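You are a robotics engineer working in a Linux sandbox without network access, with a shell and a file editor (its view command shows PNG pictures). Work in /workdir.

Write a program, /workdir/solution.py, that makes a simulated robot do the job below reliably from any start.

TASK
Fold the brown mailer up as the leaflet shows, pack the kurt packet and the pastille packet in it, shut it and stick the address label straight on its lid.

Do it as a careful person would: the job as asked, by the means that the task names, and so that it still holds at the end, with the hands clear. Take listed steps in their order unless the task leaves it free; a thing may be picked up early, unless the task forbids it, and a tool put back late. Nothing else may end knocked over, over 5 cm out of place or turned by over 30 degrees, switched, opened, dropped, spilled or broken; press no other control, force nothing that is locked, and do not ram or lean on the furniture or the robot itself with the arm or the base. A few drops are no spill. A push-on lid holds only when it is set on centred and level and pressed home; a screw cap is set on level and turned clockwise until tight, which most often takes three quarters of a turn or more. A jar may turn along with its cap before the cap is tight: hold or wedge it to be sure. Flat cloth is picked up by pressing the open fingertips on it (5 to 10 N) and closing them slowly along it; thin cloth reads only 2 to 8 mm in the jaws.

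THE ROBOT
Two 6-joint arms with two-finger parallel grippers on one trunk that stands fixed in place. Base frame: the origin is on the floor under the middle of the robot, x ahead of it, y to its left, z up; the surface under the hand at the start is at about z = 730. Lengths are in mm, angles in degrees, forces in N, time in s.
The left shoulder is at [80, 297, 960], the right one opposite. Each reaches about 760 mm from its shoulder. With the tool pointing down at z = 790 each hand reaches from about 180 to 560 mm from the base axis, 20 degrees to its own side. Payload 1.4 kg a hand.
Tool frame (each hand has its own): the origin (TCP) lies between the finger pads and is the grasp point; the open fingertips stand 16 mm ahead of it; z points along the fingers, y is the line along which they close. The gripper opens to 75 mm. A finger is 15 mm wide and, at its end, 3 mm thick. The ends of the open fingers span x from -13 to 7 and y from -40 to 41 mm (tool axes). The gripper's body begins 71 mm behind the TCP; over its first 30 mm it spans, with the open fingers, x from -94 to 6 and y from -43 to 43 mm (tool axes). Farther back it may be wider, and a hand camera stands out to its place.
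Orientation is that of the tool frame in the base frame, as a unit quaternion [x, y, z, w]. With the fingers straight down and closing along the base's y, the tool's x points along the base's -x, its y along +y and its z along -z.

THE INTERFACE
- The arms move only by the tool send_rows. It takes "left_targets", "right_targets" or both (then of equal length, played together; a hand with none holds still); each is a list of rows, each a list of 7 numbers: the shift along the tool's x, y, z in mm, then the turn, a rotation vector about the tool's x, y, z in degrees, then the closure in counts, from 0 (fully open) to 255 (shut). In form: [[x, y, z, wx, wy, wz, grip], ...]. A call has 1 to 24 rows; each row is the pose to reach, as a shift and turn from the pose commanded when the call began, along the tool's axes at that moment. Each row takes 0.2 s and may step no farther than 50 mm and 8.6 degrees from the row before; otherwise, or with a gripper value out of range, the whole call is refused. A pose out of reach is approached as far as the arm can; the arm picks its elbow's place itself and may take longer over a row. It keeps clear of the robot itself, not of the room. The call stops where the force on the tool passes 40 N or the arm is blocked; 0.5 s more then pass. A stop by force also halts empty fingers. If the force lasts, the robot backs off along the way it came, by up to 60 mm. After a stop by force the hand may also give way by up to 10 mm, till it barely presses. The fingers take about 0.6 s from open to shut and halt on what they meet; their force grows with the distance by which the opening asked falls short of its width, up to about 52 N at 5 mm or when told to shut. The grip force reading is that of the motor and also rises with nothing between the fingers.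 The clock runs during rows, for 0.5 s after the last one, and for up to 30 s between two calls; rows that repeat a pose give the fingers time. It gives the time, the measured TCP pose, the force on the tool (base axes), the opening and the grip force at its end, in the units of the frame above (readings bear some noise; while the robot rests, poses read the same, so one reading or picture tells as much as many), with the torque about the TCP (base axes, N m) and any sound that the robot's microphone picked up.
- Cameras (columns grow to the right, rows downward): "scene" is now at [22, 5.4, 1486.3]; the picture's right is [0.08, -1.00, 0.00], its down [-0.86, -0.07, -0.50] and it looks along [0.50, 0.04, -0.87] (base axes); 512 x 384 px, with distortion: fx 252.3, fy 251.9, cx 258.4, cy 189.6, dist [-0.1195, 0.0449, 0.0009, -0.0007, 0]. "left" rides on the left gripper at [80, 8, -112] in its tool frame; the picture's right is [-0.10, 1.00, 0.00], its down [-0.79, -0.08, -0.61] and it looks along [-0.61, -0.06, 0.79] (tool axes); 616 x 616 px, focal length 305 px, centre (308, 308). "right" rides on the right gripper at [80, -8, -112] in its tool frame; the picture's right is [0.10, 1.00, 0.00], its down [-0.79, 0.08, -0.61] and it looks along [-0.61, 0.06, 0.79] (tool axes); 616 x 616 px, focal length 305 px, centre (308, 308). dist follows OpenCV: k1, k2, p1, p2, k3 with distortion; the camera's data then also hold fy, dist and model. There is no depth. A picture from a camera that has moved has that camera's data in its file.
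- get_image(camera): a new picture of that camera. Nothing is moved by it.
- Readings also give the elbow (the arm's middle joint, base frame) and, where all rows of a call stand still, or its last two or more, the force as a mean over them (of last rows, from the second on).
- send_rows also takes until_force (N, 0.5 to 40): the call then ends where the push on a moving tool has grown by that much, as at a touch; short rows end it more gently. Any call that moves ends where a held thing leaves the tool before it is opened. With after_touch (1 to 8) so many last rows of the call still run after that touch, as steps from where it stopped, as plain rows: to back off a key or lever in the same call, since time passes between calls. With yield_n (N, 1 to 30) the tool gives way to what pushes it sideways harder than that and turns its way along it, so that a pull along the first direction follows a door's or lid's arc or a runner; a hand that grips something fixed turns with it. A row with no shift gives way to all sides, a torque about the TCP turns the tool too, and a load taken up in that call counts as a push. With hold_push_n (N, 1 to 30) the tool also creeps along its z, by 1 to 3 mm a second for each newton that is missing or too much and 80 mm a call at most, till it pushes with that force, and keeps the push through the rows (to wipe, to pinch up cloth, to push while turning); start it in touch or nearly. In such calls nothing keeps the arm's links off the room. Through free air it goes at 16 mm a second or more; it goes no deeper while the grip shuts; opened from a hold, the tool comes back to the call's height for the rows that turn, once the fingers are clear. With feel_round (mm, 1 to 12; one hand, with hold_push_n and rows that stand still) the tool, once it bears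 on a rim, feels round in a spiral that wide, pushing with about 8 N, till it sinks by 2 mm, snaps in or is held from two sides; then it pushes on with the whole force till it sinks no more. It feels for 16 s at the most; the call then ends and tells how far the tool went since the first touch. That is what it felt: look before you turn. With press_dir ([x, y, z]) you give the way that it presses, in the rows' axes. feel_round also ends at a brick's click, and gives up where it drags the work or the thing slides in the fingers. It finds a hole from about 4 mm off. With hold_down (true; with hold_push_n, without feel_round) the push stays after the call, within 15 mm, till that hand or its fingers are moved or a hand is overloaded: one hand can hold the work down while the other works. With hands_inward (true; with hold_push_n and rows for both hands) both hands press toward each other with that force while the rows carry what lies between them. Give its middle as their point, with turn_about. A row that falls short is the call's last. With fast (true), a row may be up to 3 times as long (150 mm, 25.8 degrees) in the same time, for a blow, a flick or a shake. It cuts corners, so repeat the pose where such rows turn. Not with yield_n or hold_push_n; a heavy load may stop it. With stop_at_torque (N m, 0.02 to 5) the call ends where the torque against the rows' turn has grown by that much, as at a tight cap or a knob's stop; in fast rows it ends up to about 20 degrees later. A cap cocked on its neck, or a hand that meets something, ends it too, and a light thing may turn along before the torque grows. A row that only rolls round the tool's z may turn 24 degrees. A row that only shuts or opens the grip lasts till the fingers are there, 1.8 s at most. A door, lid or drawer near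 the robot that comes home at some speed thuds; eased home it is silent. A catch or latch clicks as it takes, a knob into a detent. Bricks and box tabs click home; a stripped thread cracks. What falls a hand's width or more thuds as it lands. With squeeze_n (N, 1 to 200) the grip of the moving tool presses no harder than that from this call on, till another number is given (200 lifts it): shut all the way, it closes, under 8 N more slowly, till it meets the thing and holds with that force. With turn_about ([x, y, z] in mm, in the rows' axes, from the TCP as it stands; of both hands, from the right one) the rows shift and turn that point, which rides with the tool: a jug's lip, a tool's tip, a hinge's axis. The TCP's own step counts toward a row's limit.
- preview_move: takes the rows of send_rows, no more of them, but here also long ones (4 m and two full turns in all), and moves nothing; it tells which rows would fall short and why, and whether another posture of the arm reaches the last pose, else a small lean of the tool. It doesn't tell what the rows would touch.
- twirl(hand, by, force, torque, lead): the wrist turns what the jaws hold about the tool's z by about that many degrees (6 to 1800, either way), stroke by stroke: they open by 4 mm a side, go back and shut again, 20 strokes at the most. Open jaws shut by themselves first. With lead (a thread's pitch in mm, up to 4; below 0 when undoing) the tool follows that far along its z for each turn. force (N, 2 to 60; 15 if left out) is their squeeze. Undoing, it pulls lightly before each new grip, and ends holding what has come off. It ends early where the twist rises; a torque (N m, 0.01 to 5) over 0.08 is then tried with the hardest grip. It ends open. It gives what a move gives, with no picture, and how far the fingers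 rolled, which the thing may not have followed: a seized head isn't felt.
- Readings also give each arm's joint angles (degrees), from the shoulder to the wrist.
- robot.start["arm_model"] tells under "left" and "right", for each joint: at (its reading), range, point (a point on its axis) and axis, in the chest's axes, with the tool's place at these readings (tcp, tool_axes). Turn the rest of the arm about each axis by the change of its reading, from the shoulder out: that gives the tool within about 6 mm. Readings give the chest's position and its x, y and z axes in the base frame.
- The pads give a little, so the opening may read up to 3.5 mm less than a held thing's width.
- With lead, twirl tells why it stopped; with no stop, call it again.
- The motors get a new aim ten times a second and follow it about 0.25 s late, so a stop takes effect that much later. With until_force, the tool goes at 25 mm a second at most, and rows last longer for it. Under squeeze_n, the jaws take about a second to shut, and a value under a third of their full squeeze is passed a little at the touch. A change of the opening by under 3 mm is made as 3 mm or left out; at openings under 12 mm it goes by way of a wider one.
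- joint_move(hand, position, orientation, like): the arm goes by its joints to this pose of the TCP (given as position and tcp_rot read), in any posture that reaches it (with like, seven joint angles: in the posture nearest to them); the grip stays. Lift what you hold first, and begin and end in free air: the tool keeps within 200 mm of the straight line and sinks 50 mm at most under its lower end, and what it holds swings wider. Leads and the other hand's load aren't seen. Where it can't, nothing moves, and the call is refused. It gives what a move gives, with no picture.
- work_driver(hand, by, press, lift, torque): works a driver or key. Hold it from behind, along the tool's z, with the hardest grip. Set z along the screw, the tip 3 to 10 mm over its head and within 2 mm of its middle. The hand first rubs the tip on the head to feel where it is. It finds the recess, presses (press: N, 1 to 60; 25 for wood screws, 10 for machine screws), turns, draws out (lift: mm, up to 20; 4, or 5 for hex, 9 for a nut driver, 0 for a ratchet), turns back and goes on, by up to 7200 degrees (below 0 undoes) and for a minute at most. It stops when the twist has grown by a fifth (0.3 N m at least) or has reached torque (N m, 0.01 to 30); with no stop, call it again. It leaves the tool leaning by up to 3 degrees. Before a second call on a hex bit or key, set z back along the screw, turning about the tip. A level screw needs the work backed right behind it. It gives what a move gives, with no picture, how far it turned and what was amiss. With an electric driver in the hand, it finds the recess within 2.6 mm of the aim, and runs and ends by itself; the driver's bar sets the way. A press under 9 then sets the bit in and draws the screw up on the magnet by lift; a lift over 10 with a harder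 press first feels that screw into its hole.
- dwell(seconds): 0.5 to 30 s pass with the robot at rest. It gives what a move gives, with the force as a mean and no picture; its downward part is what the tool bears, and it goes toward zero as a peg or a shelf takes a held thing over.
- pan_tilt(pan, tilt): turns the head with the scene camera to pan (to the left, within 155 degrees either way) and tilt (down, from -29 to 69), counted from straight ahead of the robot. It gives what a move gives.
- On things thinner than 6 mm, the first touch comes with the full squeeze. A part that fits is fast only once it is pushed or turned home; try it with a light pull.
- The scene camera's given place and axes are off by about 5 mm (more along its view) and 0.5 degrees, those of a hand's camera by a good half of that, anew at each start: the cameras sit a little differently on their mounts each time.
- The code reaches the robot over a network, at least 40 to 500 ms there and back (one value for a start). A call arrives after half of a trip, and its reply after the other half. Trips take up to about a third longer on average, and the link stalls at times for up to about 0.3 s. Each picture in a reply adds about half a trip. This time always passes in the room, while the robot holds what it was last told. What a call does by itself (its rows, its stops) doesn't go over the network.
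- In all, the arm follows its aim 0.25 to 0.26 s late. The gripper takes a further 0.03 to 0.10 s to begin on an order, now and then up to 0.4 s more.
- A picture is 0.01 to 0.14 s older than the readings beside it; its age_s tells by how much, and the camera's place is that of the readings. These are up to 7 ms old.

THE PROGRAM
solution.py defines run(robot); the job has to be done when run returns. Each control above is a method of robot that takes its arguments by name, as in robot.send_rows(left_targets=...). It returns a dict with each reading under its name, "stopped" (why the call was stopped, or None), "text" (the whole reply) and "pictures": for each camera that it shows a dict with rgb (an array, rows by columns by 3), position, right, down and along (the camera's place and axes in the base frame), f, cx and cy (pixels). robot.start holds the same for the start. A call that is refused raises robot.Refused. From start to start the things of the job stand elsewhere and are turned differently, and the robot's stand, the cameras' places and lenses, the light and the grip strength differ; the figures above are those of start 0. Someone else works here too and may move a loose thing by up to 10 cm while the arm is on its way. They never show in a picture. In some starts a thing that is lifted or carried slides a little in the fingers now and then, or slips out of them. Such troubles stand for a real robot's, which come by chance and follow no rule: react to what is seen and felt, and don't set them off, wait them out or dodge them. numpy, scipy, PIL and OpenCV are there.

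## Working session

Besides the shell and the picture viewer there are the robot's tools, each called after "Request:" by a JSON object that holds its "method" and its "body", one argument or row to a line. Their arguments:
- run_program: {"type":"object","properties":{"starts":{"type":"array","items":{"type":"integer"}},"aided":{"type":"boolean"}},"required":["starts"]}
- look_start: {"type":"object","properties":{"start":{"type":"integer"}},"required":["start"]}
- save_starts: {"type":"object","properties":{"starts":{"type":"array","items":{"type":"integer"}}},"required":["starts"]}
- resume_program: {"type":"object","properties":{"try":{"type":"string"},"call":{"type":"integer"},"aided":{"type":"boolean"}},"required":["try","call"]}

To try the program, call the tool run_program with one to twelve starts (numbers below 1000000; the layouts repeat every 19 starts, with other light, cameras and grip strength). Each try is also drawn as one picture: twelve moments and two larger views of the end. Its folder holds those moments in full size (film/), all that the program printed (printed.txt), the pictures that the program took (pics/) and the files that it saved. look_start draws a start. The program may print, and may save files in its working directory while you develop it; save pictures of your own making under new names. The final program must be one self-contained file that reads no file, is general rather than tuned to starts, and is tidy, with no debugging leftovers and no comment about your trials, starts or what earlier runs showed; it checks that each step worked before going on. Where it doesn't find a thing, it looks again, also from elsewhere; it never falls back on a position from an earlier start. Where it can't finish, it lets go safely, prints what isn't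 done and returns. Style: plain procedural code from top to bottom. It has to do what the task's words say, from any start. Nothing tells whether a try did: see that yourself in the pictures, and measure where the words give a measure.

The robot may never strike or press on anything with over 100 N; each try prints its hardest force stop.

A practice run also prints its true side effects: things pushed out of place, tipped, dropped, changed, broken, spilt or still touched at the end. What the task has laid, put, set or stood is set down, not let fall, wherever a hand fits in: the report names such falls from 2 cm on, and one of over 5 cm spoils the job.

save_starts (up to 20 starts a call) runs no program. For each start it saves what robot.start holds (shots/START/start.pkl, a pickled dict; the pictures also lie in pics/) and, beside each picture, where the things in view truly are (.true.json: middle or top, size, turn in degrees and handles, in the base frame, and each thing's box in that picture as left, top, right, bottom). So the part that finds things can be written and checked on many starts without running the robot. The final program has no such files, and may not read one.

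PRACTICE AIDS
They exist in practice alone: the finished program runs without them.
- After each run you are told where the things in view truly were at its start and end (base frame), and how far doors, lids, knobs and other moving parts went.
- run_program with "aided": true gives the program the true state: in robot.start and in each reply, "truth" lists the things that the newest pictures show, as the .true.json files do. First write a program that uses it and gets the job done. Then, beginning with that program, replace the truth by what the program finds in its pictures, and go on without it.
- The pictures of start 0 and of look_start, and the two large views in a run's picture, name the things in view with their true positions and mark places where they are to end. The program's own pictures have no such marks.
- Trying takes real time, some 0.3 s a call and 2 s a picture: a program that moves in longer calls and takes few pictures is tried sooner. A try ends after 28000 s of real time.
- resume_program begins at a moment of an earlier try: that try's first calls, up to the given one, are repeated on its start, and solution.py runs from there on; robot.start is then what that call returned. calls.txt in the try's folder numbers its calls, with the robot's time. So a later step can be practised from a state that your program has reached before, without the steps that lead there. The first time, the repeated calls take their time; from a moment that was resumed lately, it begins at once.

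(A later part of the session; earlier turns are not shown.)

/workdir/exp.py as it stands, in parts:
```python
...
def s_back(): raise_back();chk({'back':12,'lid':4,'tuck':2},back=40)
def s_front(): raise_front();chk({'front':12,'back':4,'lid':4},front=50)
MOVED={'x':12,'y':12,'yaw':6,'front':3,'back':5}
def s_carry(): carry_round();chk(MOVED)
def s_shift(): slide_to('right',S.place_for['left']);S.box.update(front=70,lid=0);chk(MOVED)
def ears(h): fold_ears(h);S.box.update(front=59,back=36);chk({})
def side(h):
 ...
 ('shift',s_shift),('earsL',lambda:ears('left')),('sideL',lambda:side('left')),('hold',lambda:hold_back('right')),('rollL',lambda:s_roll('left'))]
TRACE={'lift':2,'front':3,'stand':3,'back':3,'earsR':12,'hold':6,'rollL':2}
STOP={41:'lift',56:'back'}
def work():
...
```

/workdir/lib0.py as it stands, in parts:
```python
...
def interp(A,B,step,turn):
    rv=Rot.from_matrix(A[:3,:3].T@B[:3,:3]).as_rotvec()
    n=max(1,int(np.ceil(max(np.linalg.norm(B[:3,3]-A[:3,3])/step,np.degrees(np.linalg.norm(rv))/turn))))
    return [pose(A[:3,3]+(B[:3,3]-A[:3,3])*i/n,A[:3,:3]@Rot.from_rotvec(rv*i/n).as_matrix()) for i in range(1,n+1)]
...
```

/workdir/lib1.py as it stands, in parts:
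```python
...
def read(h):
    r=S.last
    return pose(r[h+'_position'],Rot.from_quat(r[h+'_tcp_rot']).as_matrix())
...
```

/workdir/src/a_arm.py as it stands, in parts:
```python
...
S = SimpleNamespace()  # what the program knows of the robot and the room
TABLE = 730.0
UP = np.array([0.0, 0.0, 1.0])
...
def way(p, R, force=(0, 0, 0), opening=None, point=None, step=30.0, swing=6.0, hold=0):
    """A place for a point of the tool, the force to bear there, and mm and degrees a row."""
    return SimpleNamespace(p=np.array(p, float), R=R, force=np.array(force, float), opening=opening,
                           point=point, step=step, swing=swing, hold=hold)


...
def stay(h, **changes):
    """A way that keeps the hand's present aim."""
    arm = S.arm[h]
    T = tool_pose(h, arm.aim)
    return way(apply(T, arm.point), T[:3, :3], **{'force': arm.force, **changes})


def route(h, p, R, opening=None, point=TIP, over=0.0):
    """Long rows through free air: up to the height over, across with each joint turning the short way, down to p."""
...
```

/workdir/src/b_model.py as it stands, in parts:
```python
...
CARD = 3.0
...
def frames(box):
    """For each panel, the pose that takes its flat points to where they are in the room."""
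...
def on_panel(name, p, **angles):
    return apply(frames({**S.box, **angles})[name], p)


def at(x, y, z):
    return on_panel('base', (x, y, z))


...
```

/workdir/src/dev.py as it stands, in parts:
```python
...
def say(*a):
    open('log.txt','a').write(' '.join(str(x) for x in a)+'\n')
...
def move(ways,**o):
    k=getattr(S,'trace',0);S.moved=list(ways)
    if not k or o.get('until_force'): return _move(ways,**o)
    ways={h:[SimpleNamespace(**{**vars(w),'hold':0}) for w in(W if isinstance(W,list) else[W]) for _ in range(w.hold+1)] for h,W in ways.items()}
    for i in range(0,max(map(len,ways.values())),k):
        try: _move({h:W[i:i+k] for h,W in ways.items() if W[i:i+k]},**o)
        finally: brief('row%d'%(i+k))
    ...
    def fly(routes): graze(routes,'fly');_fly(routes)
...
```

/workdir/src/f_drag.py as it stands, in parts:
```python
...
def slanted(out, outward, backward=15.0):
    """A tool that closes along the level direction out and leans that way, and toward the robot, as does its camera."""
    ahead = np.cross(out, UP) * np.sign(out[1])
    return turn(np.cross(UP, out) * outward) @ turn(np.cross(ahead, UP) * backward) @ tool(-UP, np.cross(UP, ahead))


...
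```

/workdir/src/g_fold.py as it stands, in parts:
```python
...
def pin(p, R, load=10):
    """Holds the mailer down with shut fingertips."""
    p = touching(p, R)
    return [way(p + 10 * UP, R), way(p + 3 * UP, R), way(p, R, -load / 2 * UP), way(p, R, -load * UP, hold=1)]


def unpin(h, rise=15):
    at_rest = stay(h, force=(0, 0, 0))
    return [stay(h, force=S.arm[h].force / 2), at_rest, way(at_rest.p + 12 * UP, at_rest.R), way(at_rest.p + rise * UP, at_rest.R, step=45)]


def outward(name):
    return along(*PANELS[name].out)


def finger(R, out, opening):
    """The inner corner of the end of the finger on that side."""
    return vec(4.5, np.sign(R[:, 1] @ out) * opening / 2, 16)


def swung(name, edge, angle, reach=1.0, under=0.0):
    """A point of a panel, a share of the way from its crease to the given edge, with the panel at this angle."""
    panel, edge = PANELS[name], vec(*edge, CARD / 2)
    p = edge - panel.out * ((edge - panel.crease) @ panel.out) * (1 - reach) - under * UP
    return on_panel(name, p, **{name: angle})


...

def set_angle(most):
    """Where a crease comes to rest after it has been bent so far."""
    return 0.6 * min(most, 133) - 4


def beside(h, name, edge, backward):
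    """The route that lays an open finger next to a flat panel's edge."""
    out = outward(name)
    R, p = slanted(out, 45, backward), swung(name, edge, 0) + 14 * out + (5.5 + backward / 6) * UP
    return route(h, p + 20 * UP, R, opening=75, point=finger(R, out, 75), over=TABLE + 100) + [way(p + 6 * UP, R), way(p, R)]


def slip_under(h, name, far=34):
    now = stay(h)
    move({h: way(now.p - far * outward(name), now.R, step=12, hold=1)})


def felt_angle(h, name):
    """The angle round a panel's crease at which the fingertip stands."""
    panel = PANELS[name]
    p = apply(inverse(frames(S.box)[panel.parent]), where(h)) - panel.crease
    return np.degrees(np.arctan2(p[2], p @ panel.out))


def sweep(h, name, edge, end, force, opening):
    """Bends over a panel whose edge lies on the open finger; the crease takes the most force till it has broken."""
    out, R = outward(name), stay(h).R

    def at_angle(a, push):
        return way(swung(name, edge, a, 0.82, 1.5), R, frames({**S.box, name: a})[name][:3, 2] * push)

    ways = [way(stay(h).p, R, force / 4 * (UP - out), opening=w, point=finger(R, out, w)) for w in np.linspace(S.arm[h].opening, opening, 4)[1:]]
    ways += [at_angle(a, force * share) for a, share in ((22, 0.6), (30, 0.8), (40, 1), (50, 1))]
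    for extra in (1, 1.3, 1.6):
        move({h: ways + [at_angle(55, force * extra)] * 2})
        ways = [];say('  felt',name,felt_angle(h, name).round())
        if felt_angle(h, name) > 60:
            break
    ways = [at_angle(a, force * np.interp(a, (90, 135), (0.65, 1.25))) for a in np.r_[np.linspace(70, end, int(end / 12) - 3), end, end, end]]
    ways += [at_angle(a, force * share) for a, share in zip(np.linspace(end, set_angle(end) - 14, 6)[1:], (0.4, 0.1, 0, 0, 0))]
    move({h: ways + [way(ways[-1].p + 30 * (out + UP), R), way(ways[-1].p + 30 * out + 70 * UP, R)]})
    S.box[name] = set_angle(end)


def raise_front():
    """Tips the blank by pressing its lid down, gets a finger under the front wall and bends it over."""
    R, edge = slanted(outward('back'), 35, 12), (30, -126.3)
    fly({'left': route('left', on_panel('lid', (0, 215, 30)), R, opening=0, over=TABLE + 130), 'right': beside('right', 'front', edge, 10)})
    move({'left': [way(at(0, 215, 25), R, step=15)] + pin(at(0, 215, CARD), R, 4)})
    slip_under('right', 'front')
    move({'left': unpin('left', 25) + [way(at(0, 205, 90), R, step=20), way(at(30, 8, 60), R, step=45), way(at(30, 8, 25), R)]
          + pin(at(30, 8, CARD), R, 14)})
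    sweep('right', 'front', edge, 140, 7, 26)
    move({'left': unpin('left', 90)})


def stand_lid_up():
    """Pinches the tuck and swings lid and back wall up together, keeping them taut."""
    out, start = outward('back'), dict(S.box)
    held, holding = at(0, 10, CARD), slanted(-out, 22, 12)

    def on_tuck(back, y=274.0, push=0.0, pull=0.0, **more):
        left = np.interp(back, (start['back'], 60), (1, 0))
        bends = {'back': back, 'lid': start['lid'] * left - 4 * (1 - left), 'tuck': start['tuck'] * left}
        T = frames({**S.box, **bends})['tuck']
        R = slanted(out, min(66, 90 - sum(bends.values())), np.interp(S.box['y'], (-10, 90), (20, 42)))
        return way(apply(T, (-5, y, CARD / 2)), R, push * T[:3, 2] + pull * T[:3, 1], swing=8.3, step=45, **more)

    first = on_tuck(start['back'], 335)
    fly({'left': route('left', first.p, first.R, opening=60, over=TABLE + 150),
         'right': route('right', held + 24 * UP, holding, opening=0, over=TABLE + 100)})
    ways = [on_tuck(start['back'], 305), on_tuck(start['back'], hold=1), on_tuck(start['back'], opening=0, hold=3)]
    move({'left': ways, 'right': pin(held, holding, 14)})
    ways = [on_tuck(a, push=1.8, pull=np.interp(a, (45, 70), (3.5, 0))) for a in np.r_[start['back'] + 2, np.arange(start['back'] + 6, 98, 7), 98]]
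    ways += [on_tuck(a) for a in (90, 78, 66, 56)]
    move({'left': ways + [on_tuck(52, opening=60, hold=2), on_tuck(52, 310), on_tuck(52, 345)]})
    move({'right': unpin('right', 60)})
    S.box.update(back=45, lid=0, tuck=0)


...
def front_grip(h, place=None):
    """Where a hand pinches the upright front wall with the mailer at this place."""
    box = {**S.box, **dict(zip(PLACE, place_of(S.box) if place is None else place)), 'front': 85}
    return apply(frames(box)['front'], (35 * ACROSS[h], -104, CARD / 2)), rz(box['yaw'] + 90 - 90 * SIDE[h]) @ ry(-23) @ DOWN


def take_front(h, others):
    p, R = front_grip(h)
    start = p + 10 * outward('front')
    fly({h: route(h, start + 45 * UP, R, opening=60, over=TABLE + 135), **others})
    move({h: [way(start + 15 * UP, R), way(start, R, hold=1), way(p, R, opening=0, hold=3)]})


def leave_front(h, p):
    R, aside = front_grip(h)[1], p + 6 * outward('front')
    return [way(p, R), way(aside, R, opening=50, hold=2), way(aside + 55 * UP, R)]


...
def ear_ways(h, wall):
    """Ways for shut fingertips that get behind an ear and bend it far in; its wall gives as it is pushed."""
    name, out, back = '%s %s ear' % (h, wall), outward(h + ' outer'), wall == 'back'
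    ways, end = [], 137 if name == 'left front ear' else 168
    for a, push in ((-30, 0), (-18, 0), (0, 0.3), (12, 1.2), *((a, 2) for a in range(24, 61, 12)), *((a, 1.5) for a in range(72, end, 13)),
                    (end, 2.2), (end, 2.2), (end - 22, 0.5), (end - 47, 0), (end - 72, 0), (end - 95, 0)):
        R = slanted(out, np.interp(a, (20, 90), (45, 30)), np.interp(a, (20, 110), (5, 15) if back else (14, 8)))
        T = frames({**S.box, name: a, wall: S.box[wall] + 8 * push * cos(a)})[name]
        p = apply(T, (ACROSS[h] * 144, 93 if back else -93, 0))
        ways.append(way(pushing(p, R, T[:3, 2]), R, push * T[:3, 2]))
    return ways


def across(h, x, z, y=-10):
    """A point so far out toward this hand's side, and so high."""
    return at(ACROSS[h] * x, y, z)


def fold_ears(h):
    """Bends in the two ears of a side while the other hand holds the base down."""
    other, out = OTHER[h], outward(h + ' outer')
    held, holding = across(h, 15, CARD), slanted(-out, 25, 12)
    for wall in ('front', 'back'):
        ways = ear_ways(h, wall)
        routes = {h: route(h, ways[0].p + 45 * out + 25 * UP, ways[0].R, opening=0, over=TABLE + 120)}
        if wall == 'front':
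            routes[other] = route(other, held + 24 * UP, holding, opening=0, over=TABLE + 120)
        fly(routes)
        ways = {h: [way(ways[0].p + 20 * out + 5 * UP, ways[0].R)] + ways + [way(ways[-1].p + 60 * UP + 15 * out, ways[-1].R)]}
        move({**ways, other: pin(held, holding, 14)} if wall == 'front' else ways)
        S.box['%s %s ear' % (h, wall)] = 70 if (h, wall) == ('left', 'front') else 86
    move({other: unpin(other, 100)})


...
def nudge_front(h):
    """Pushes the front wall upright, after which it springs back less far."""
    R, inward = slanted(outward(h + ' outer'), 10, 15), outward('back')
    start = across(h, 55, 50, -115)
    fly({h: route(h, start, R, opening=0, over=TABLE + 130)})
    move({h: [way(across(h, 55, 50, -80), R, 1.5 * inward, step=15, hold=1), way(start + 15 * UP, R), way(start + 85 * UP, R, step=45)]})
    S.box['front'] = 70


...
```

```bash
cd /workdir; cat src/f_drag.py src/dev.py; cat mk.sh lg.sh; cat v/mock.py
```

```text
# ---------------------------------------------------------------- making room and bringing the blank into place

def look(spread, cameras=('scene', 'left', 'right')):
    """Brings the mailer's state up to date; spread tells what may have changed, and by how much."""
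    views = [take_view(name) for name in cameras]
    S.box, doubt, share = fit_mailer(views, S.box, spread)
    seen(views, spread, doubt, share)
    return share


def slanted(out, outward, backward=15.0):
    """A tool that closes along the level direction out and leans that way, and toward the robot, as does its camera."""
    ahead = np.cross(out, UP) * np.sign(out[1])
    return turn(np.cross(UP, out) * outward) @ turn(np.cross(ahead, UP) * backward) @ tool(-UP, np.cross(UP, ahead))


def touching(p, R):
    """Where the middle of the shut fingertips is when their lowest corner rests at the height of p."""
    return p - UP * min(R[2] @ (x, y, 17) for x in (-9, 7) for y in (-3, 3)) + UP * (R[2] @ TIP)


def own_side(h):
    return vec(0, SIDE[h], 0)


def pressing_tool(h, p):
    """A tool for pressing on p that leans to its own side, where it grips best, and as far back as the reach needs."""
    ahead = p[0] - shoulder(h)[0]
    return slanted(own_side(h), np.interp(SIDE[h] * p[1], (200, 330), (40, 20)), np.interp(ahead, (220, 330, 420, 540), (0, 15, 15, 35)))


def drag(tracks, load, over=TABLE + 110):
    """Presses shut fingertips on the first point of each track and draws what is under them along it."""
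    fly({h: route(h, P[0] + 22 * UP, pressing_tool(h, P[0]), opening=0, over=over) for h, P in tracks.items()})
    ways = {}
    for h, P in tracks.items():
        first, last = pressing_tool(h, P[0]), pressing_tool(h, P[-1])
        ways[h] = pin(P[0], first, load)
        P = np.array([touching(p, pressing_tool(h, p)) for p in P])
        ways[h] += [way(p, pressing_tool(h, p), load * (0.4 * (p - before) / max(4, np.linalg.norm(p - before)) - UP), step=50, swing=9)
                    for before, p in zip(P, P[1:])]
        ways[h] += [way(P[-1], last, ways[h][-1].force, hold=1), way(P[-1], last, -load / 3 * UP), way(P[-1], last), way(P[-1] + 15 * UP, last), way(P[-1] + 95 * UP, last, step=45, hold=2)]
    move(ways)


def move(ways, **options):
    if not go(ways, **options):
        raise Stopped('an arm met something')


def recover():
    """Takes both hands up into free air after a stop."""
    for _ in range(3):
        if go({h: way(stay(h).p + max(20, TABLE + 130 - stay(h).p[2]) * UP, stay(h).R, step=25) for h in SIDE}):
            break
    for h in list(S.unsure):
        anchor(h)


def eased(length, step):
    """Shares of a way, row by row, that begin and end gently."""
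    n = max(2, int(np.ceil(length / step)) + 1)
    return np.interp(np.arange(n + 1), [0, 1, n - 1, n], [0, 0.5, n - 1.5, n - 1]) / (n - 1) if n > 2 else vec(0, 0.5, 1)


def outline(box, extra=()):
    """Points round the mailer in its own axes, with extra ones for the hands."""
    P = placed({**box, 'x': 0, 'y': 0, 'yaw': 0}, EDGE_PANEL[::5], EDGE_POINT[::5])[:, :2]
    return np.vstack([P, *extra])


def laid(P, places):
    """These points of the mailer in the room, for each place (x, y, yaw)."""
    x, y, yaw = np.moveaxis(np.asarray(places, float)[..., None], -2, 0)
    return np.stack([x + P[:, 0] * cos(yaw) - P[:, 1] * sin(yaw), y + P[:, 0] * sin(yaw) + P[:, 1] * cos(yaw)], -1)


def crowding(P, places):
    return (np.maximum(0, 25 - on_map(S.clear, laid(P, places)).min(-1)) / 5) ** 2


def best_place(P, wish, slack):
    """The place nearest to the wish at which these points of the mailer are clear of the feeder and the leaflet."""
    places = np.array(np.meshgrid(*[np.linspace(-2.5, 2.5, n) * s + w for n, s, w in zip((11, 21, 5), slack, wish)])).reshape(3, -1).T
    places = places[places[:, 0] > S.front + 105]
    return places[(crowding(P, places) + (((places - wish) / (np.array(slack) + 1e-6)) ** 2).sum(1)).argmin()]


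def best_path(P, start, goal, share=1.0):
    """Places from start to goal, turning either way and bowed out so that the mailer touches nothing."""
    t, middle, paths, costs = np.linspace(0, share, 25)[:, None], P.mean(0)[None], [], []
    a, b = laid(middle, start), laid(middle, goal)
    short = wrap(goal[2] - start[2])
    for swing in (short, short - 360 * np.sign(short)):
        yaw = start[2] + swing * t
        for bow in np.mgrid[-100:101:20, -100:101:20].reshape(2, -1).T:
            line = a + (b - a) * t + bow * np.sin(np.pi * t)
            path = np.hstack([line - laid(middle, np.hstack([0 * line, yaw]))[:, 0], yaw])
            paths.append(path)
            costs.append(crowding(P, path).max() + crowding(P, path).mean() + (bow ** 2).sum() / 3000 + abs(swing) / 15
                         + (max(0, S.front + 80 - line[:, 0].min()) / 10) ** 2)
    return paths[np.argmin(costs)]


def best_stroke(path):
    """Tracks for two fingertips on the blank that take it as far along the path as the arms allow."""
    spots = np.array([(x, y) for x in range(-180, 181, 20) for y in range(-80, 261, 20)
                      if abs(x) < 50 or abs(y) < 30 or (abs(x) < 110 and abs(y) < 90)], float)
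    for n in range(len(path), 2, -1):
        P = laid(spots, path[:n])
        length = np.linalg.norm(np.diff(P, axis=0), axis=2).sum(0)
        spare = {h: np.minimum.reduce([590 - r, r - 260, 2 * (P[..., 0] - max(S.front + 20, 250)), 0 * r + 4 * (190 - length)]).min(0)
                 for h in SIDE for r in [np.linalg.norm(P - shoulder(h)[:2], axis=2)]}
        apart = P[::3, :, None] - P[::3, None]
        span = np.linalg.norm(apart[0], axis=2)
        score = np.minimum.reduce([np.minimum(spare['left'][:, None], spare['right']) / 2, span - 200,
                                   np.minimum(apart[..., 1].min(0), P[-1, :, None, 1] - P[-1, :, 1]) - 130])
        for k in np.argsort(-score, axis=None)[:12]:
            if score.flat[k] < 0:
                break
            tracks = {h: np.insert(P[:, i], 2, TABLE + CARD, axis=1) for h, i in zip(SIDE, np.unravel_index(k, score.shape))}
            if all(room_for_both({h: (T[i], pressing_tool(h, T[i])) for h, T in tracks.items()}) > 0 for i in (0, n // 2, n - 1)):
                t = eased(max(np.linalg.norm(np.diff(T, axis=0), axis=1).sum() for T in tracks.values()), 22) * (n - 1)
                return {h: np.column_stack([np.interp(t, np.arange(n), c) for c in T.T]) for h, T in tracks.items()}, path[round(0.87 * (n - 1))]
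    raise GiveUp('the mailer lies out of reach')


def room_for_both(poses):
    bodies = {h: balls(h, joints_for(h, p, R), 0) for h, (p, R) in poses.items()}
    return min(room(h, p, R, others=bodies[OTHER[h]]) for h, (p, R) in poses.items())


def place_of(box):
    return vec(*(box[n] for n in PLACE))


def is_at(goal):
    miss = place_of(S.box) - goal
    return np.hypot(*miss[:2]) < 20 and abs(wrap(miss[2])) < 7


def drag_blank(goal):
    for _ in range(12):
        if is_at(goal):
            return
        tracks, reached = best_stroke(best_path(outline(S.box), place_of(S.box), goal, 1.12))
        try:
            drag(tracks, 6)
        except Stopped:
            recover()
        S.box.update(zip(PLACE, reached));say('stroke to', reached)
        if look({'x': 20, 'y': 20, 'yaw': 10}) < 0.6:
            fly({h: rest(h) for h in SIDE})
            S.box = find_blank(take_view('scene')) or S.box;say('found anew',place_of(S.box))
    raise GiveUp('the blank would not slide into place')


def plan_places():
    """Where the mailer is to lie for its front and back, and for the rest; and the points that it sweeps on its way."""
    flat = outline(S.box)
    walled = outline({**S.box, 'front': 75, 'back': 75})
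    S.first_place = best_place(outline(S.box, [(x, -215) for x in (-10, 50, 110)]), (410, -15, -4), (20, 50, 6))
    hand = np.array([(x, y) for x in (250, 310) for y in (-140, -80, -20, 40)])
    S.place_for = {'right': best_place(np.vstack([walled, hand]), (430, 50, -90), (8, 60, 0)),
                   'left': best_place(np.minimum(np.vstack([walled, hand]), (200, 400)), (430, -35, -90), (8, 50, 0))}
    paths = [(flat, best_path(flat, place_of(S.box), S.first_place)), (walled, best_path(walled, S.first_place, S.place_for['right']))]
    hands = [laid(np.array([(-30, 350), (30, 350)]), S.first_place), laid(np.array([(-275, -30), (-275, 30)]), S.place_for['left'])]
    return np.vstack([laid(P, path).reshape(-1, 2) for P, path in paths] + hands)


def parking_spot(name, swept):
    """The nearest free spot to the left to which the packet can be slid in a straight line."""
    start, other = S.things[name].top[:2], S.things[PACKETS[1 - PACKETS.index(name)]].top[:2]
    spots = np.vstack([start, np.mgrid[220:560:10, 200:560:10].reshape(2, -1).T])
    lines = start + np.linspace(0.15, 1, 12)[:, None, None] * (spots - start)
    blank = laid(outline(S.box), place_of(S.box))
    reach = np.linalg.norm(spots - shoulder('left')[:2], axis=1)
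    lacks = [80 - cKDTree(swept).query(spots)[0], 65 - on_map(S.bare, spots), 125 - np.linalg.norm(spots - other, axis=1),
             reach - 490, 230 - reach, (95 - np.linalg.norm(lines - other, axis=2).min(0)) / 2,
             (55 - cKDTree(blank).query(lines)[0].min(0)) / 2, 50 - on_map(S.clear, lines).min(0)]
    cost = np.sum(np.maximum(0, lacks) ** 2, 0) / 10 + np.linalg.norm(spots - start, axis=1) / 10
    cost[0] -= 10
    return spots[cost.argmin()], cost.min()


def seek(name, h, floor=TABLE):
    """Looks for a thing with a hand's camera where it was last seen, then with the head, then from elsewhere."""
    for attempt in range(4):
        last = S.things.get(name)
        if attempt % 2 and floor == TABLE:
            fly({h: rest(h)})
            S.things[name] = find_thing(take_view('scene'), name) or last
            continue
        aim = vec(430, 330 * SIDE[h], TABLE) if last is None else last.top
        hover(h, aim + (attempt * 20, -attempt * 15 * SIDE[h], 0), 130 + 40 * attempt)
        found = find_thing(take_view(h), name, floor, near=None if last is None else last.top)
        if found:
            S.things[name] = found
            return found
    raise GiveUp('the %s was not found' % name)


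def hover(h, p, height):
    """Brings a hand's camera to look down on p."""
    away = (p - shoulder(h))[:2]
    heading, reach = np.degrees(np.arctan2(away[1], away[0])), np.linalg.norm(away)
    tip = shoulder(h) + np.clip(reach + 35, 290, 450) * vec(cos(heading), sin(heading), 0)
    R = lean(heading + 180, np.interp(reach, (300, 430, 650), (-5, 2, 18)))
    tip[2] = p[2] + height - 40
    fly({h: route(h, tip, R, opening=75, over=TABLE + 110) + [way(tip, R, hold=1)]})


def park_packets(swept):
    """Slides the packets out of the mailer's way and into good reach."""
    for _ in range(6):
        spots = {name: parking_spot(name, swept) for name in PACKETS}
        moves = [name for name in PACKETS if np.linalg.norm(spots[name][0] - S.things[name].top[:2]) > 12]
        if not moves:
            return
        name = min(moves, key=lambda name: spots[name][1])
        start = seek(name, 'left').top
        goal = np.r_[parking_spot(name, swept)[0], start[2]];say('park', name, start, goal)
        drag({'left': start + eased(np.linalg.norm(goal - start), 25)[:, None] * (goal - start)}, 5)
        S.things[name].top = goal
        seek(name, 'left')


def get_ready():
    view = find_and_calibrate()
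    S.things = {name: find_thing(view, name) for name in LOOKS}
    for name in LOOKS:
        if S.things[name] is None:
            seek(name, 'left' if name in PACKETS else 'right')
    survey(view)
    swept = plan_places();say('places', S.first_place, S.place_for)
    fly({'right': route('right', (330, -260, 930), DOWN)})
    park_packets(swept)
    drag_blank(S.first_place)

# ---- development helpers
import os,re,pickle,time
np.set_printoptions(precision=1,suppress=True,linewidth=220)
def say(*a):
    open('log.txt','a').write(' '.join(str(x) for x in a)+'\n')
def note(r):
    extra=[l for l in r['text'].split('\n') if l.strip() and not l.startswith(('time_s','left_','right_','chest','head','stops so','left joints allow','right joints allow'))]
    if extra: say('  TEXT',r['time_s'],[e[:230] for e in extra])
    if 'truth' in r: S.truth=r['truth']
    if 'out of reach' in r['text']: raise GiveUp('short')
def start_no():
    m=re.search(r'start(\d+)',os.getcwd());return int(m.group(1)) if m else None
def truth(): return {t['name'].replace('brown mailer ',''):t for t in getattr(S,'truth',None) or S.robot.start.get('truth',[])}
def snap(c):
    r=S.robot.get_image(camera=c)
    if 'truth' in r: S.truth=r['truth']
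    return r['pictures'][c]
def M(*p): return apply(S.M,p)
def Md(*d): return S.M[:3,:3]@np.array(d,float)
def true_frame():
    m=truth()['brown mailer'];S.M=pose([m['centre'][0],m['centre'][1],730],rz(m['yaw']))
SHORT={'front wall':'F','back wall':'B','lid':'lid','tuck flap':'tuck'}
for _s in('left','right'):
    for _a,_b in(('front ear','fe'),('back ear','be'),('outer wall','o'),('wall top','t'),('inner wall','i'),('lid wing','w')): SHORT[_s+' '+_a]=_b+_s[0].upper()
def angles(): return {SHORT.get(k,k):round(v['now']) for k,v in truth().items() if abs(v.get('now',0))>1}
def rep(h,tag=''):
    m=truth().get('brown mailer',{})
    say(tag,h[0],'t',S.last['time_s'],'at',apply(inverse(S.M),where(h)),'dq',true_joints(h)-S.arm[h].aim,'F',S.M[:3,:3].T@S.last[h+'_ft_force'],'w',width(h),m.get('centre'),m.get('yaw'),m.get('tilt'),str(angles()).replace("'",''))
def checkpoint(name):
    d={k:v for k,v in vars(S).items() if k not in('robot','views')}
    pickle.dump(d,open(f'/workdir/ck/{start_no()}_{S.last["time_s"]:.1f}.pkl','wb'));say('CHECKPOINT',name,S.last['time_s'])
def restore(robot):
    import glob
    t=robot.start['time_s']
    if t<0.5: return False
    fs=glob.glob(f'/workdir/ck/{start_no()}_*.pkl');f=min(fs,key=lambda f:(round(abs(float(f.rsplit('_',1)[1][:-4])-t),1),-os.path.getmtime(f)))
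    vars(S).update(pickle.load(open(f,'rb')));S.robot=robot;say('RESTORED',f,t);return True
LONG={'front wall':'front','back wall':'back','lid':'lid','tuck flap':'tuck'}
for _s in('left','right'):
    for _a,_b in(('front ear','front ear'),('back ear','back ear'),('outer wall','outer'),('wall top','top'),('inner wall','inner'),('lid wing','wing')): LONG[_s+' '+_a]=_s+' '+_b
def true_box():
    t=truth();b=dict(getattr(S,'box',None) or flat_blank(0,0,0));m=t.get('brown mailer')
    if m: b.update(x=m['centre'][0],y=m['centre'][1],yaw=m['yaw'])
    b.update({LONG[k]:v['now'] for k,v in t.items() if k in LONG});return b
def draw_fit(view,box,camera=None,size=400):
    camera=camera_pose(view) if camera is None else camera;im=view.rgb.copy();k=3 if view.name=='scene' else 1
    if hasattr(view,'kind'): im[view.kind==0]=im[view.kind==0]//2+[0,0,70]
    e=find_edges(view,camera,box,3) if hasattr(view,'kind') else None
    im=cv2.resize(im,None,fx=k,fy=k,interpolation=cv2.INTER_CUBIC)
    for T,slab in zip(frames(box).values(),SLABS): cv2.polylines(im,[np.rint(((pixels(view,camera,apply(T,slab.mean(0)))+.5)*k-.5).clip(-4000,4000)).astype(np.int32)],True,(255,255,0),1)
    if e:
        for p in e.uv: cv2.circle(im,tuple(np.rint((p+.5)*k-.5).astype(int).tolist()),2,(0,255,0),-1)
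    if k==3:
        u,v=((pixels(view,camera,vec(box['x']+30,box['y'],760)))*3).astype(int);u=np.clip(u,308,1228);v=np.clip(v,308,844);im=im[v-308:v+308,u-308:u+308]
    else: im=im[::-1,::-1]
    return cv2.resize(im,(size,size),interpolation=cv2.INTER_AREA)
def sheet(ims,path,cols=4):
    ims=list(ims)+[ims[0]*0]*(-len(ims)%cols);cv2.imwrite(path,np.vstack([np.hstack(ims[i:i+cols]) for i in range(0,len(ims),cols)])[...,::-1])
def seen(views,spread,doubt,share):
    t=true_box();S.nlook=getattr(S,'nlook',0)+1
    say('  LOOK',S.nlook,'t%.0f'%S.last['time_s'],'share %.2f'%share,' '.join('%s %.0f±%.1f(%.0f)'%(n,S.box[n],doubt[n],t[n]) for n in spread))
    sheet([draw_fit(v,S.box) for v in views],'look%02d.jpg'%S.nlook,len(views))
    pickle.dump(([SimpleNamespace(**{k:x for k,x in vars(v).items() if k not in('red','light','kind')}) for v in views],S.err,S.mount,S.box,t,spread),open('look%02d.pkl'%S.nlook,'wb'))
_move=move
def rel(h): return apply(inverse(frames(S.box)['base']),where(h))
def brief(tag=''):
    m=truth().get('brown mailer',{});B=inverse(frames(S.box)['base'])
    if getattr(S,'slip',0) and m:
        TB=inverse(frames(true_box())['base']);say('    ',tag,*['%s on%s off%s F%s'%(h[0],apply(TB,where(h)).round().astype(int),(where(h)-stay(h).p).round().astype(int),np.round(S.last[h+'_ft_force']).astype(int)) for h in S.moved],m['centre'],m['yaw']);return
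    say('   ',tag,'t%.1f'%S.last['time_s'],*['%s aim%s off%s w%.0f'%(h[0],apply(B,stay(h).p).round().astype(int),(B[:3,:3]@(where(h)-stay(h).p)).round().astype(int),width(h)) for h in S.moved],'box',apply(B,m.get('centre',[0,0,0])).round().astype(int),'%.0f'%wrap(m.get('yaw',0)-S.box['yaw']),' '.join('%s%d'%(k,v) for k,v in sorted(angles().items()) if not getattr(S,'only',None) or re.search(S.only,k)))
def move(ways,**o):
    k=getattr(S,'trace',0);S.moved=list(ways)
    if not k or o.get('until_force'): return _move(ways,**o)
    ways={h:[SimpleNamespace(**{**vars(w),'hold':0}) for w in(W if isinstance(W,list) else[W]) for _ in range(w.hold+1)] for h,W in ways.items()}
    for i in range(0,max(map(len,ways.values())),k):
        try: _move({h:W[i:i+k] for h,W in ways.items() if W[i:i+k]},**o)
        finally: brief('row%d'%(i+k))
def get_picture(name): return snap(name)

def card_points(box):
    out=[];names=[]
    for (n,p),T in zip(PANELS.items(),frames(box).values()):
        lo,hi=p.outline.min(0),p.outline.max(0);g=np.mgrid[lo[0]:hi[0]:4,lo[1]:hi[1]:4].reshape(2,-1).T
        g=np.array([q for q in g if cv2.pointPolygonTest(p.outline.astype(np.float32),tuple(map(float,q)),False)>=0])
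        out.append(apply(T,np.insert(g,2,1.5,axis=1)));names+=[n]*len(g)
    return np.vstack(out),names
def graze(routes,tag,least=6,first=0):
    if not hasattr(S,'box'): return
    P,names=card_points(S.box);tree=cKDTree(P);bodies={}
    for h,W in routes.items():
        worst=(99,);prev=S.arm[h]
        for i,arm in enumerate(plan_rows(h,W if isinstance(W,list) else [W])):
            for t in(.5,1):
                B=balls(h,prev.aim+(arm.aim-prev.aim)*t,arm.opening)[first:];d,k=tree.query(B[:,:3]);d=d-B[:,3];j=d.argmin()
                g=gap_to_stand(h,balls(h,prev.aim+(arm.aim-prev.aim)*t,arm.opening))-8
                if g<worst[0]: worst=(round(g),'row',i,'stand')
                if d[j]<worst[0]: worst=(round(d[j]),'row',i,'ball',int(j+first),names[k[j]])
            prev=arm
        if worst[0]<least: say('  GRAZE',tag,'t%.0f'%S.last['time_s'],h,*worst)
if 'mock' in os.getcwd():
    _fly=fly;_go=go
    def fly(routes): graze(routes,'fly');_fly(routes)
    def go(ways,**o):
        if not o.get('fast'): graze(ways,'move',4,6)
        r=_go(ways,**o);g=gap_between(*[balls(h,S.arm[h].aim,S.arm[h].opening) for h in SIDE])
        if g<15: say('  GRAZE arms t%.0f'%S.last['time_s'],round(g),*[rel(h).round() for h in SIDE])
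        return r
cd /workdir; cat src/[a-y]_*.py src/dev.py ${1:-exp.py} > solution.py; python3 -m py_compile solution.py
cut -c1-${2:-190} $(ls -d runs/*start$1 | tail -1)/log.txt | sed 's/  */ /g; s/\[ /[/g'
# smoke test: runs solution.py against an ideal robot that shows stale pictures; catches crashes only
import sys,pickle,numpy as np,os,copy
start=sys.argv[1];t0=float(sys.argv[2]) if len(sys.argv)>2 else 0
os.makedirs(f'/tmp/mock_start{start}',exist_ok=True);os.chdir(f'/tmp/mock_start{start}');os.system('rm -f log.txt')
G={};exec(compile(open('/workdir/solution.py').read(),'solution.py','exec'),G);S=G['S']
class R:
    class Refused(Exception): pass
    def __init__(s):
        s.start=pickle.load(open(f'/workdir/shots/{int(start)%19}/start.pkl','rb'));s.start['time_s']=t0;s.start.setdefault('truth',[]);s.t=t0;s.n=0;s.pics=0;s.T=None
    def reply(s):
        r=dict(s.start);r.update(text='',stopped=None,time_s=round(s.t,1));s.n+=1
        for h,T in s.T.items():
            r[h+'_joint angles']=np.insert(G['plain_joints'](h,T),2,0).tolist();r[h+'_gripper_width']=s.w[h]
        return r
    def init(s):
        if s.T is None: s.T={h:S.arm[h].sent for h in G['SIDE']};s.w={h:S.arm[h].opening for h in G['SIDE']}
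    def send_rows(s,left_targets=None,right_targets=None,**o):
        s.init()
        for h,rows in(('left',left_targets),('right',right_targets)):
            if rows:
                assert len(rows)<=24;r=np.array(rows[-1],float);s.T[h]=s.T[h]@G['pose'](r[:3],G['turn'](r[3:6]));s.w[h]=max(3,75*(1-r[6]/255));n=len(rows)
        s.t+=.2*n+.7;return s.reply()
    def get_image(s,camera):
        s.init();s.t+=.15;s.pics+=1;p=dict(s.start['pictures'][camera])
        if camera!='scene':
            C=s.T[camera]@S.mount[camera];p.update(position=C[:3,3],right=C[:3,0],down=C[:3,1],along=C[:3,2])
        return {'pictures':{camera:p}}
    def joint_move(s,**k): s.t+=1.2;return s.reply()
    def dwell(s,seconds): s.init();s.t+=seconds;return s.reply()
    def pan_tilt(s,**k): s.t+=1;return s.reply()
def fit(views,box,spread): return dict(box),{n:0.5 for n in spread},1.0
G['fit_mailer_real']=G['fit_mailer']
_fb=G['find_blank']
def fb(v):
    b=_fb(v);G['fit_mailer']=fit;return b
G['find_blank']=fb
if t0: G['fit_mailer']=fit
G['true_box']=lambda:dict(S.box)
_ft=G['find_thing']
def ft(view,name,floor=730,near=None):
    if name in getattr(S,'things',{}) and S.things[name]: return S.things[name]
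    t=pickle.load(open('/workdir/v/layouts.pkl','rb'))[int(start)%19][name.replace('label','address label')]
    return G['SimpleNamespace'](top=np.r_[t['centre'][:2],730+G['LOOKS'][name].height],yaw=t['yaw'])
G['find_thing']=ft
G['calibrate']=lambda views,box:(box,[1])
G['checkpoint']=lambda name:G['say']('GRAZE ---- done',name,S.last['time_s'])
r=R();G['run'](r);print('mock ok: %.0f s, %d calls, %d pictures'%(r.t-t0,r.n,r.pics));os.system('grep -aE "beyond|GAVE|GRAZE" log.txt | head -%s'%os.environ.get('N',8))
```

```bash
cd /workdir; sh lg.sh 24 200 | sed 's/aim//g; s/ row[0-9]*//' | tail -32
```

```text
RESTORED /workdir/ck/24_270.2.pkl 270.2
 t276.4 r [97 60 62] off[-1 3 -2] w3 box [9 2 2] 1 B37 F70 beR92 feL73 feR86 iL43 iR48 lid1 oR33 tR2
 t277.3 r [97 60 62] off[-1 3 -2] w3 box [9 2 2] 1 B37 F70 beR92 feL73 feR86 iL43 iR48 lid1 oR33 tR2
 t279.9 r [97 29 50] off[-2 4 2] w3 box [8 4 2] -0 B64 F70 beR92 feL73 feR86 iL43 iR48 lid1 oR33 tR2
 t281.9 r [97 12 32] off[-3 4 6] w3 box [8 3 1] -0 B85 F71 beR91 feL73 feR88 iL43 iR48 lid2 oR33 tR2
 t282.9 r [97 12 32] off[-3 4 6] w2 box [8 3 1] -0 B85 F71 beR92 feL73 feR88 iL43 iR48 lid2 oR33 tR2
CHECKPOINT hold 282.9
 t286.2 l [-173 -10 62] off[2 -3 2] w56 r [97 12 32] off[-3 4 6] w2 box [8 3 1] -0 beL86 feL73 iL48 oL36 tL6
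 t287.2 l [-122 -10 75] off[3 -7 -2] w56 r [97 12 32] off[-3 4 6] w2 box [8 3 1] -0 beL86 feL81 iL54 oL68 tL7
 t288.2 l [-87 -10 72] off[4 -8 -2] w56 r [97 12 32] off[-4 4 6] w2 box [8 3 1] -0 beL89 feL88 iL58 oL87 tL7
 t289.2 l [-74 -10 70] off[-1 -7 -2] w56 r [97 12 32] off[-4 4 6] w2 box [8 3 1] -0 beL102 feL93 iL65 oL91 tL9
 t290.4 l [-76 -10 63] off[2 -7 -3] w50 r [97 12 32] off[-4 4 6] w2 box [8 4 1] -0 beL103 feL93 iL81 oL91 tL12
 t291.3 l [-80 -10 56] off[5 -7 -2] w43 r [97 12 32] off[-3 4 6] w2 box [8 4 1] -0 beL93 feL92 iL94 oL91 tL15
 t292.6 l [-83 -10 47] off[6 -6 8] w38 r [97 12 32] off[-3 5 6] w2 box [8 4 1] -0 beL97 feL92 iL103 oL91 tL10
 t293.6 l [-88 -10 34] off[9 -6 20] w35 r [97 12 32] off[-3 5 6] w2 box [8 4 1] -0 beL94 feL91 iL107 oL91 tL8
 t295.1 l [-94 -10 26] off[13 -5 27] w31 r [97 12 32] off[-3 5 6] w2 box [8 4 1] -0 beL90 feL90 iL110 oL90 tL6
 t296.0 l [-94 -10 26] off[11 -5 27] w30 r [97 12 32] off[-3 5 7] w2 box [8 4 1] -0 beL90 feL90 iL111 oL90 tL6
 t296.8 l [-94 -10 26] off[11 -5 27] w29 r [97 12 32] off[-3 4 6] w2 box [8 4 1] -0 beL90 feL90 iL112 oL90 tL6
 t297.8 l [-94 -10 26] off[11 -5 27] w29 r [97 12 32] off[-3 4 6] w2 box [8 4 1] -0 beL90 feL90 iL112 oL90 tL6
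 LOOK 13 t298 share 0.64 x 421±0.2(428) y 18±0.3(14) yaw -90±0.2(-90) left outer 88±0.4(90) left top 3±2.1(6)
CHECKPOINT rollL 297.8
```

View /workdir/runs/046_start24/look13.jpg

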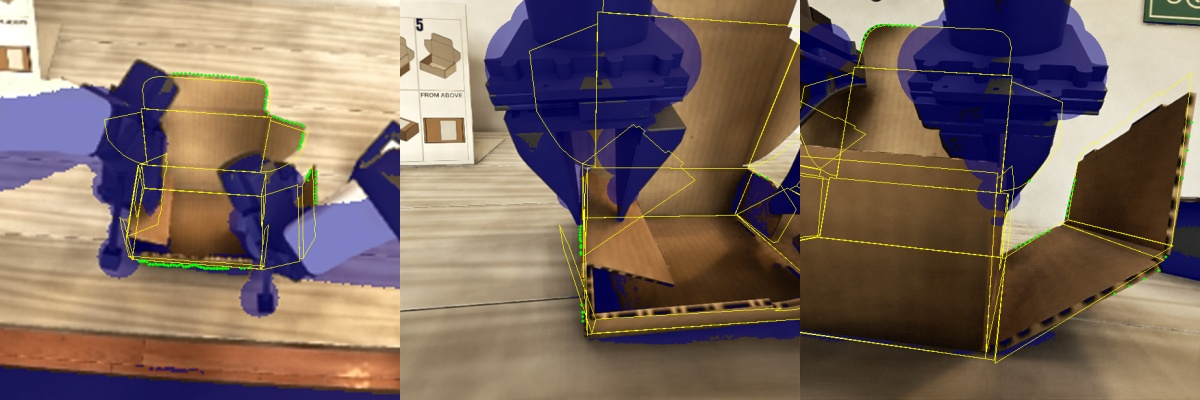

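```bash
cd /workdir; ls runs/046_start24/pics | tail -8; python3 -c "
import cv2,glob,numpy as np
f=sorted(glob.glob('runs/046_start24/pics/*left.png'))[-1];im=cv2.imread(f)[::-1,::-1];print(f)
a=cv2.resize(im[180:560,60:440],None,fx=2,fy=2,interpolation=cv2.INTER_CUBIC)
b=cv2.imread('runs/046_start24/film/11_298s.png');print(b.shape);b=cv2.resize(b,None,fx=760/b.shape[0],fy=760/b.shape[0])
cv2.imwrite('/tmp/a.jpg',np.hstack([(255*(a/255.)**.7).astype(np.uint8),b]))"
```

```text
206_scene.json
206_scene.png
207_left.json
207_left.png
208_right.json
208_right.png
runs/046_start24/pics/207_left.png
(400, 640, 3)
```

View /tmp/a.jpg

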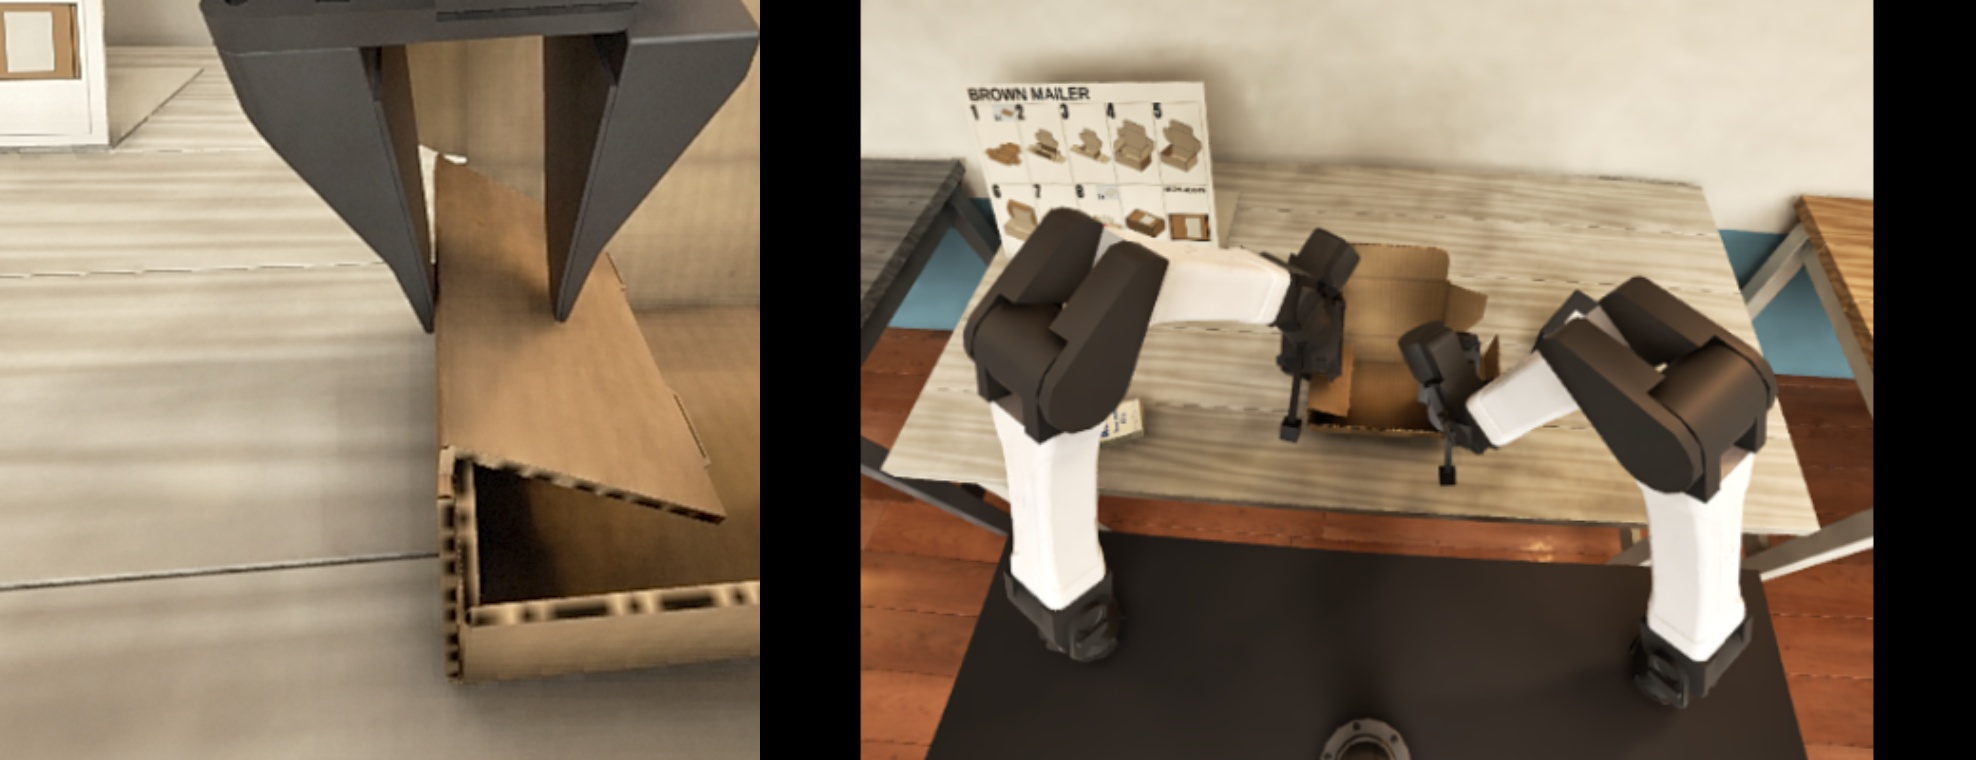

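```bash
cd /workdir; python3 - <<'E'
import re
s=open('src/g_fold.py').read()
a=s.index('def set_angle');b=s.index('def beside')
s=s[:a]+s[b:]
a=s.index('def sweep');b=s.index('def stand_lid_up')
s=s[:a]+'''def raise_front():
    """Tips the blank by pressing its lid down, gets a finger under the front wall and folds it flat, so that it springs upright."""
    out, edge, holding = outward('front'), (30, -126.3), slanted(outward('back'), 35, 12)
    fly({'left': route('left', on_panel('lid', (0, 215, 30)), holding, opening=0, over=TABLE + 130), 'right': beside('right', 'front', edge, 10)})
    move({'left': [way(at(0, 215, 25), holding, step=15)] + pin(at(0, 215, CARD), holding, 4)})
    slip_under('right', 'front')
    move({'left': unpin('left', 25) + [way(at(0, 205, 90), holding, step=20), way(at(30, -10, 60), holding, step=45), way(at(30, -10, 25), holding)]
          + pin(at(30, -10, CARD), holding, 14)})
    R = stay('right').R

    def at_angle(a, push):
        return way(swung('front', edge, a, 0.82, 1.5), R, frames({**S.box, 'front': a})['front'][:3, 2] * push)

    ways = [way(stay('right').p, R, 1.75 * (UP - out), opening=w, point=finger(R, out, w)) for w in (59, 42, 26)]
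    ways += [at_angle(a, push) for a, push in ((22, 4.2), (30, 5.6), (40, 7), (50, 7))]
    for push in (7, 9, 11):
        move({'right': ways + [at_angle(55, push)] * 2})
        ways = [];say('  felt',felt_angle('right', 'front').round())
        if felt_angle('right', 'front') > 60:
            break
    move({'right': [at_angle(a, push) for a, push in ((70, 4.5), (84, 4.5), (98, 4.5), (85, 2), (68, 0.5), (55, 0))]})
    move({'left': unpin('left', 20) + [way(at(30, 34, 25), holding)] + pin(at(30, 34, CARD), holding, 14)})
    ways = [at_angle(a, np.interp(a, (55, 100, 140), (0, 4.5, 7))) for a in (*range(68, 173, 13), 172, 172)]
    ways += [at_angle(a, push) for a, push in ((155, 3), (138, 1.5), (120, 0.5), (102, 0), (85, 0), (72, 0))]
    move({'right': ways + [way(ways[-1].p + 30 * (out + UP), R), way(ways[-1].p + 30 * out + 70 * UP, R)]})
    move({'left': unpin('left', 90)})
    S.box['front'] = 87


'''+s[b:]
s=s.replace("'front': 85}","'front': 88}").replace("start = p + 10 * outward('front')","start = p + 5 * outward('front')").replace("p + 6 * outward('front')","p + 1 * outward('front')")
s=s.replace("ways, end = [], 137 if name == 'left front ear' else 168","ways, end = [], 168").replace("= 70 if (h, wall) == ('left', 'front') else 86","= 86")
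s=s.replace("across(h, 55, 50, -80), R, 1.5","across(h, 55, 50, -68), R, 1.5").replace("S.box['front'] = 70","S.box['front'] = 87").replace("start = across(h, 55, 50, -115)","start = across(h, 55, 50, -105)")
open('src/g_fold.py','w').write(s)
e=open('exp.py').read()
e=e.replace("S.box.update(front=70,lid=0)","S.box.update(front=86,lid=0)").replace("front=59,back=36","front=78,back=36").replace("front=50","front=76")
e=e.replace("TRACE={'lift':2,'front':3,'stand':3,'back':3,'earsR':12,'hold':6,'rollL':2}","TRACE={'front':6,'back':8,'hold':8,'rollL':2}").replace("STOP={41:'lift',56:'back'}","STOP={}")
open('exp.py','w').write(e)
E
sh mk.sh; ls ck | grep -E '^(56|41)_' | tr '\n' ' '; grep -a CHECK runs/041_start56/log.txt; sh lg.sh 41 200 | sed 's/aim//g; s/ row[0-9]*//' | tail -22
```

```text
41_116.4.pkl 41_137.3.pkl 41_151.8.pkl 41_177.2.pkl 41_196.8.pkl 41_229.2.pkl 41_251.4.pkl 41_261.1.pkl 41_273.4.pkl 41_64.2.pkl 41_69.5.pkl 41_81.1.pkl 41_90.9.pkl 56_109.1.pkl 56_115.2.pkl 56_121.5.pkl 56_130.2.pkl 56_142.8.pkl 56_143.3.pkl 56_159.5.pkl 56_160.4.pkl 56_67.6.pkl 56_74.5.pkl 56_74.9.pkl 56_87.8.pkl 56_93.5.pkl CHECKPOINT ready 74.5
CHECKPOINT lift 93.5
CHECKPOINT front 115.2
CHECKPOINT stand 130.2
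CHECKPOINT back 142.8
CHECKPOINT carry 160.4
shares [0.81, 0.96, 0.96, 0.95, 0.68, 0.93, 0.99, 0.81, 0.93, 0.84, 0.84, 0.58, 0.56, 0.68, 0.69]
places [410. -15. -4.] {'right': array([430., 50., -90.]), 'left': array([430., -35., -90.])}
park kurt packet [381. 369. 751.] [370. 410. 751.]
stroke to [411.9 -16.6 -3. ]
 LOOK 1 t50 share 0.63 x 439±0.4(443) y -26±0.1(-28) yaw 12±0.1(12)
stroke to [410.6 -15.3 -3.7]
 LOOK 2 t57 share 0.71 x 429±0.3(432) y -18±0.1(-21) yaw 4±0.1(3)
stroke to [410.4 -15.1 -3.8]
 LOOK 3 t64 share 0.70 x 424±0.3(428) y -16±0.1(-20) yaw 1±0.1(0)
CHECKPOINT ready 64.2
 t68.8 l [0 315 0] off[-4 0 0] w44 r [0 20 6] off[-4 -1 3] w0 box [428, -20, 731] 0.0 {}
 t73.9 l [0 333 47] off[-2 -4 1] w45 r [0 20 6] off[-5 1 3] w0 box [428, -19, 731] 0.0 {lid-1}
 t81.6 l [0 320 104] off[2 1 2] w0 box [428, -19, 731] 0.0 {}
 t83.2 r [0 20 66] off[7 5 6] w0 l [0 320 104] off[2 1 2] w0 box [428, -19, 731] 0.0 {}
 LOOK 4 t83 share 0.77 x 422±0.5(428) y -15±0.2(-19) yaw 0±0.1(0) back -4±1.0(1) lid 10±1.6(10) tuck -7±1.0(0)
 t88.3 l [-25 315 0] off[-5 0 1] w45 r [0 20 6] off[-2 -1 3] w0 box [428, -19, 731] 0.0 {}
 t93.4 l [-25 333 47] off[1 -5 -1] w45 r [0 20 6] off[-2 -1 3] w0 box [428, -19, 731] 0.0 {lid-1}
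 TEXT 96.2 ['stopped in 12 (left hand): the force on the tool passed its limit at 40 N (the readings are from after the stop); the commanded pose is now the measured one']
 t96.2 l [-3 304 3] off[0 0 0] w75 box [428, -19, 731] 0.0 {lid-1}
GAVE UP an arm met something
```

```bash
cd /workdir; N=30 python3 v/mock.py 56 93.5 | uniq | cut -c1-150
```

```text
  GRAZE move t96 left -19 row 6 ball 6 tuck
  GRAZE move t100 left -18 row 1 ball 6 tuck
GRAZE ---- done front 123.9
GRAZE ---- done stand 138.8
  GRAZE move t142 left -31 row 9 ball 10 lid
  GRAZE move t144 left -33 row 0 ball 15 tuck
  GRAZE move t146 left -34 row 1 ball 15 tuck
GRAZE ---- done back 152.2
  GRAZE move t160 left -22 row 12 ball 14 left wing
GRAZE ---- done carry 169.6
  GRAZE move t182 right -2 row 19 ball 9 right wing
GRAZE ---- done earsR 191.2
GRAZE ---- done sideR 222.8
GRAZE ---- done shift 236.0
GRAZE ---- done earsL 257.9
GRAZE ---- done sideL 293.6
GRAZE ---- done hold 304.6
  GRAZE move t309 left 3 row 1 ball 6 left inner
  GRAZE move t310 left -7 row 1 ball 6 left inner
  GRAZE move t312 left -3 row 0 ball 6 left inner
GRAZE ---- done rollL 320.5
mock ok: 227 s, 103 calls, 30 pictures
```

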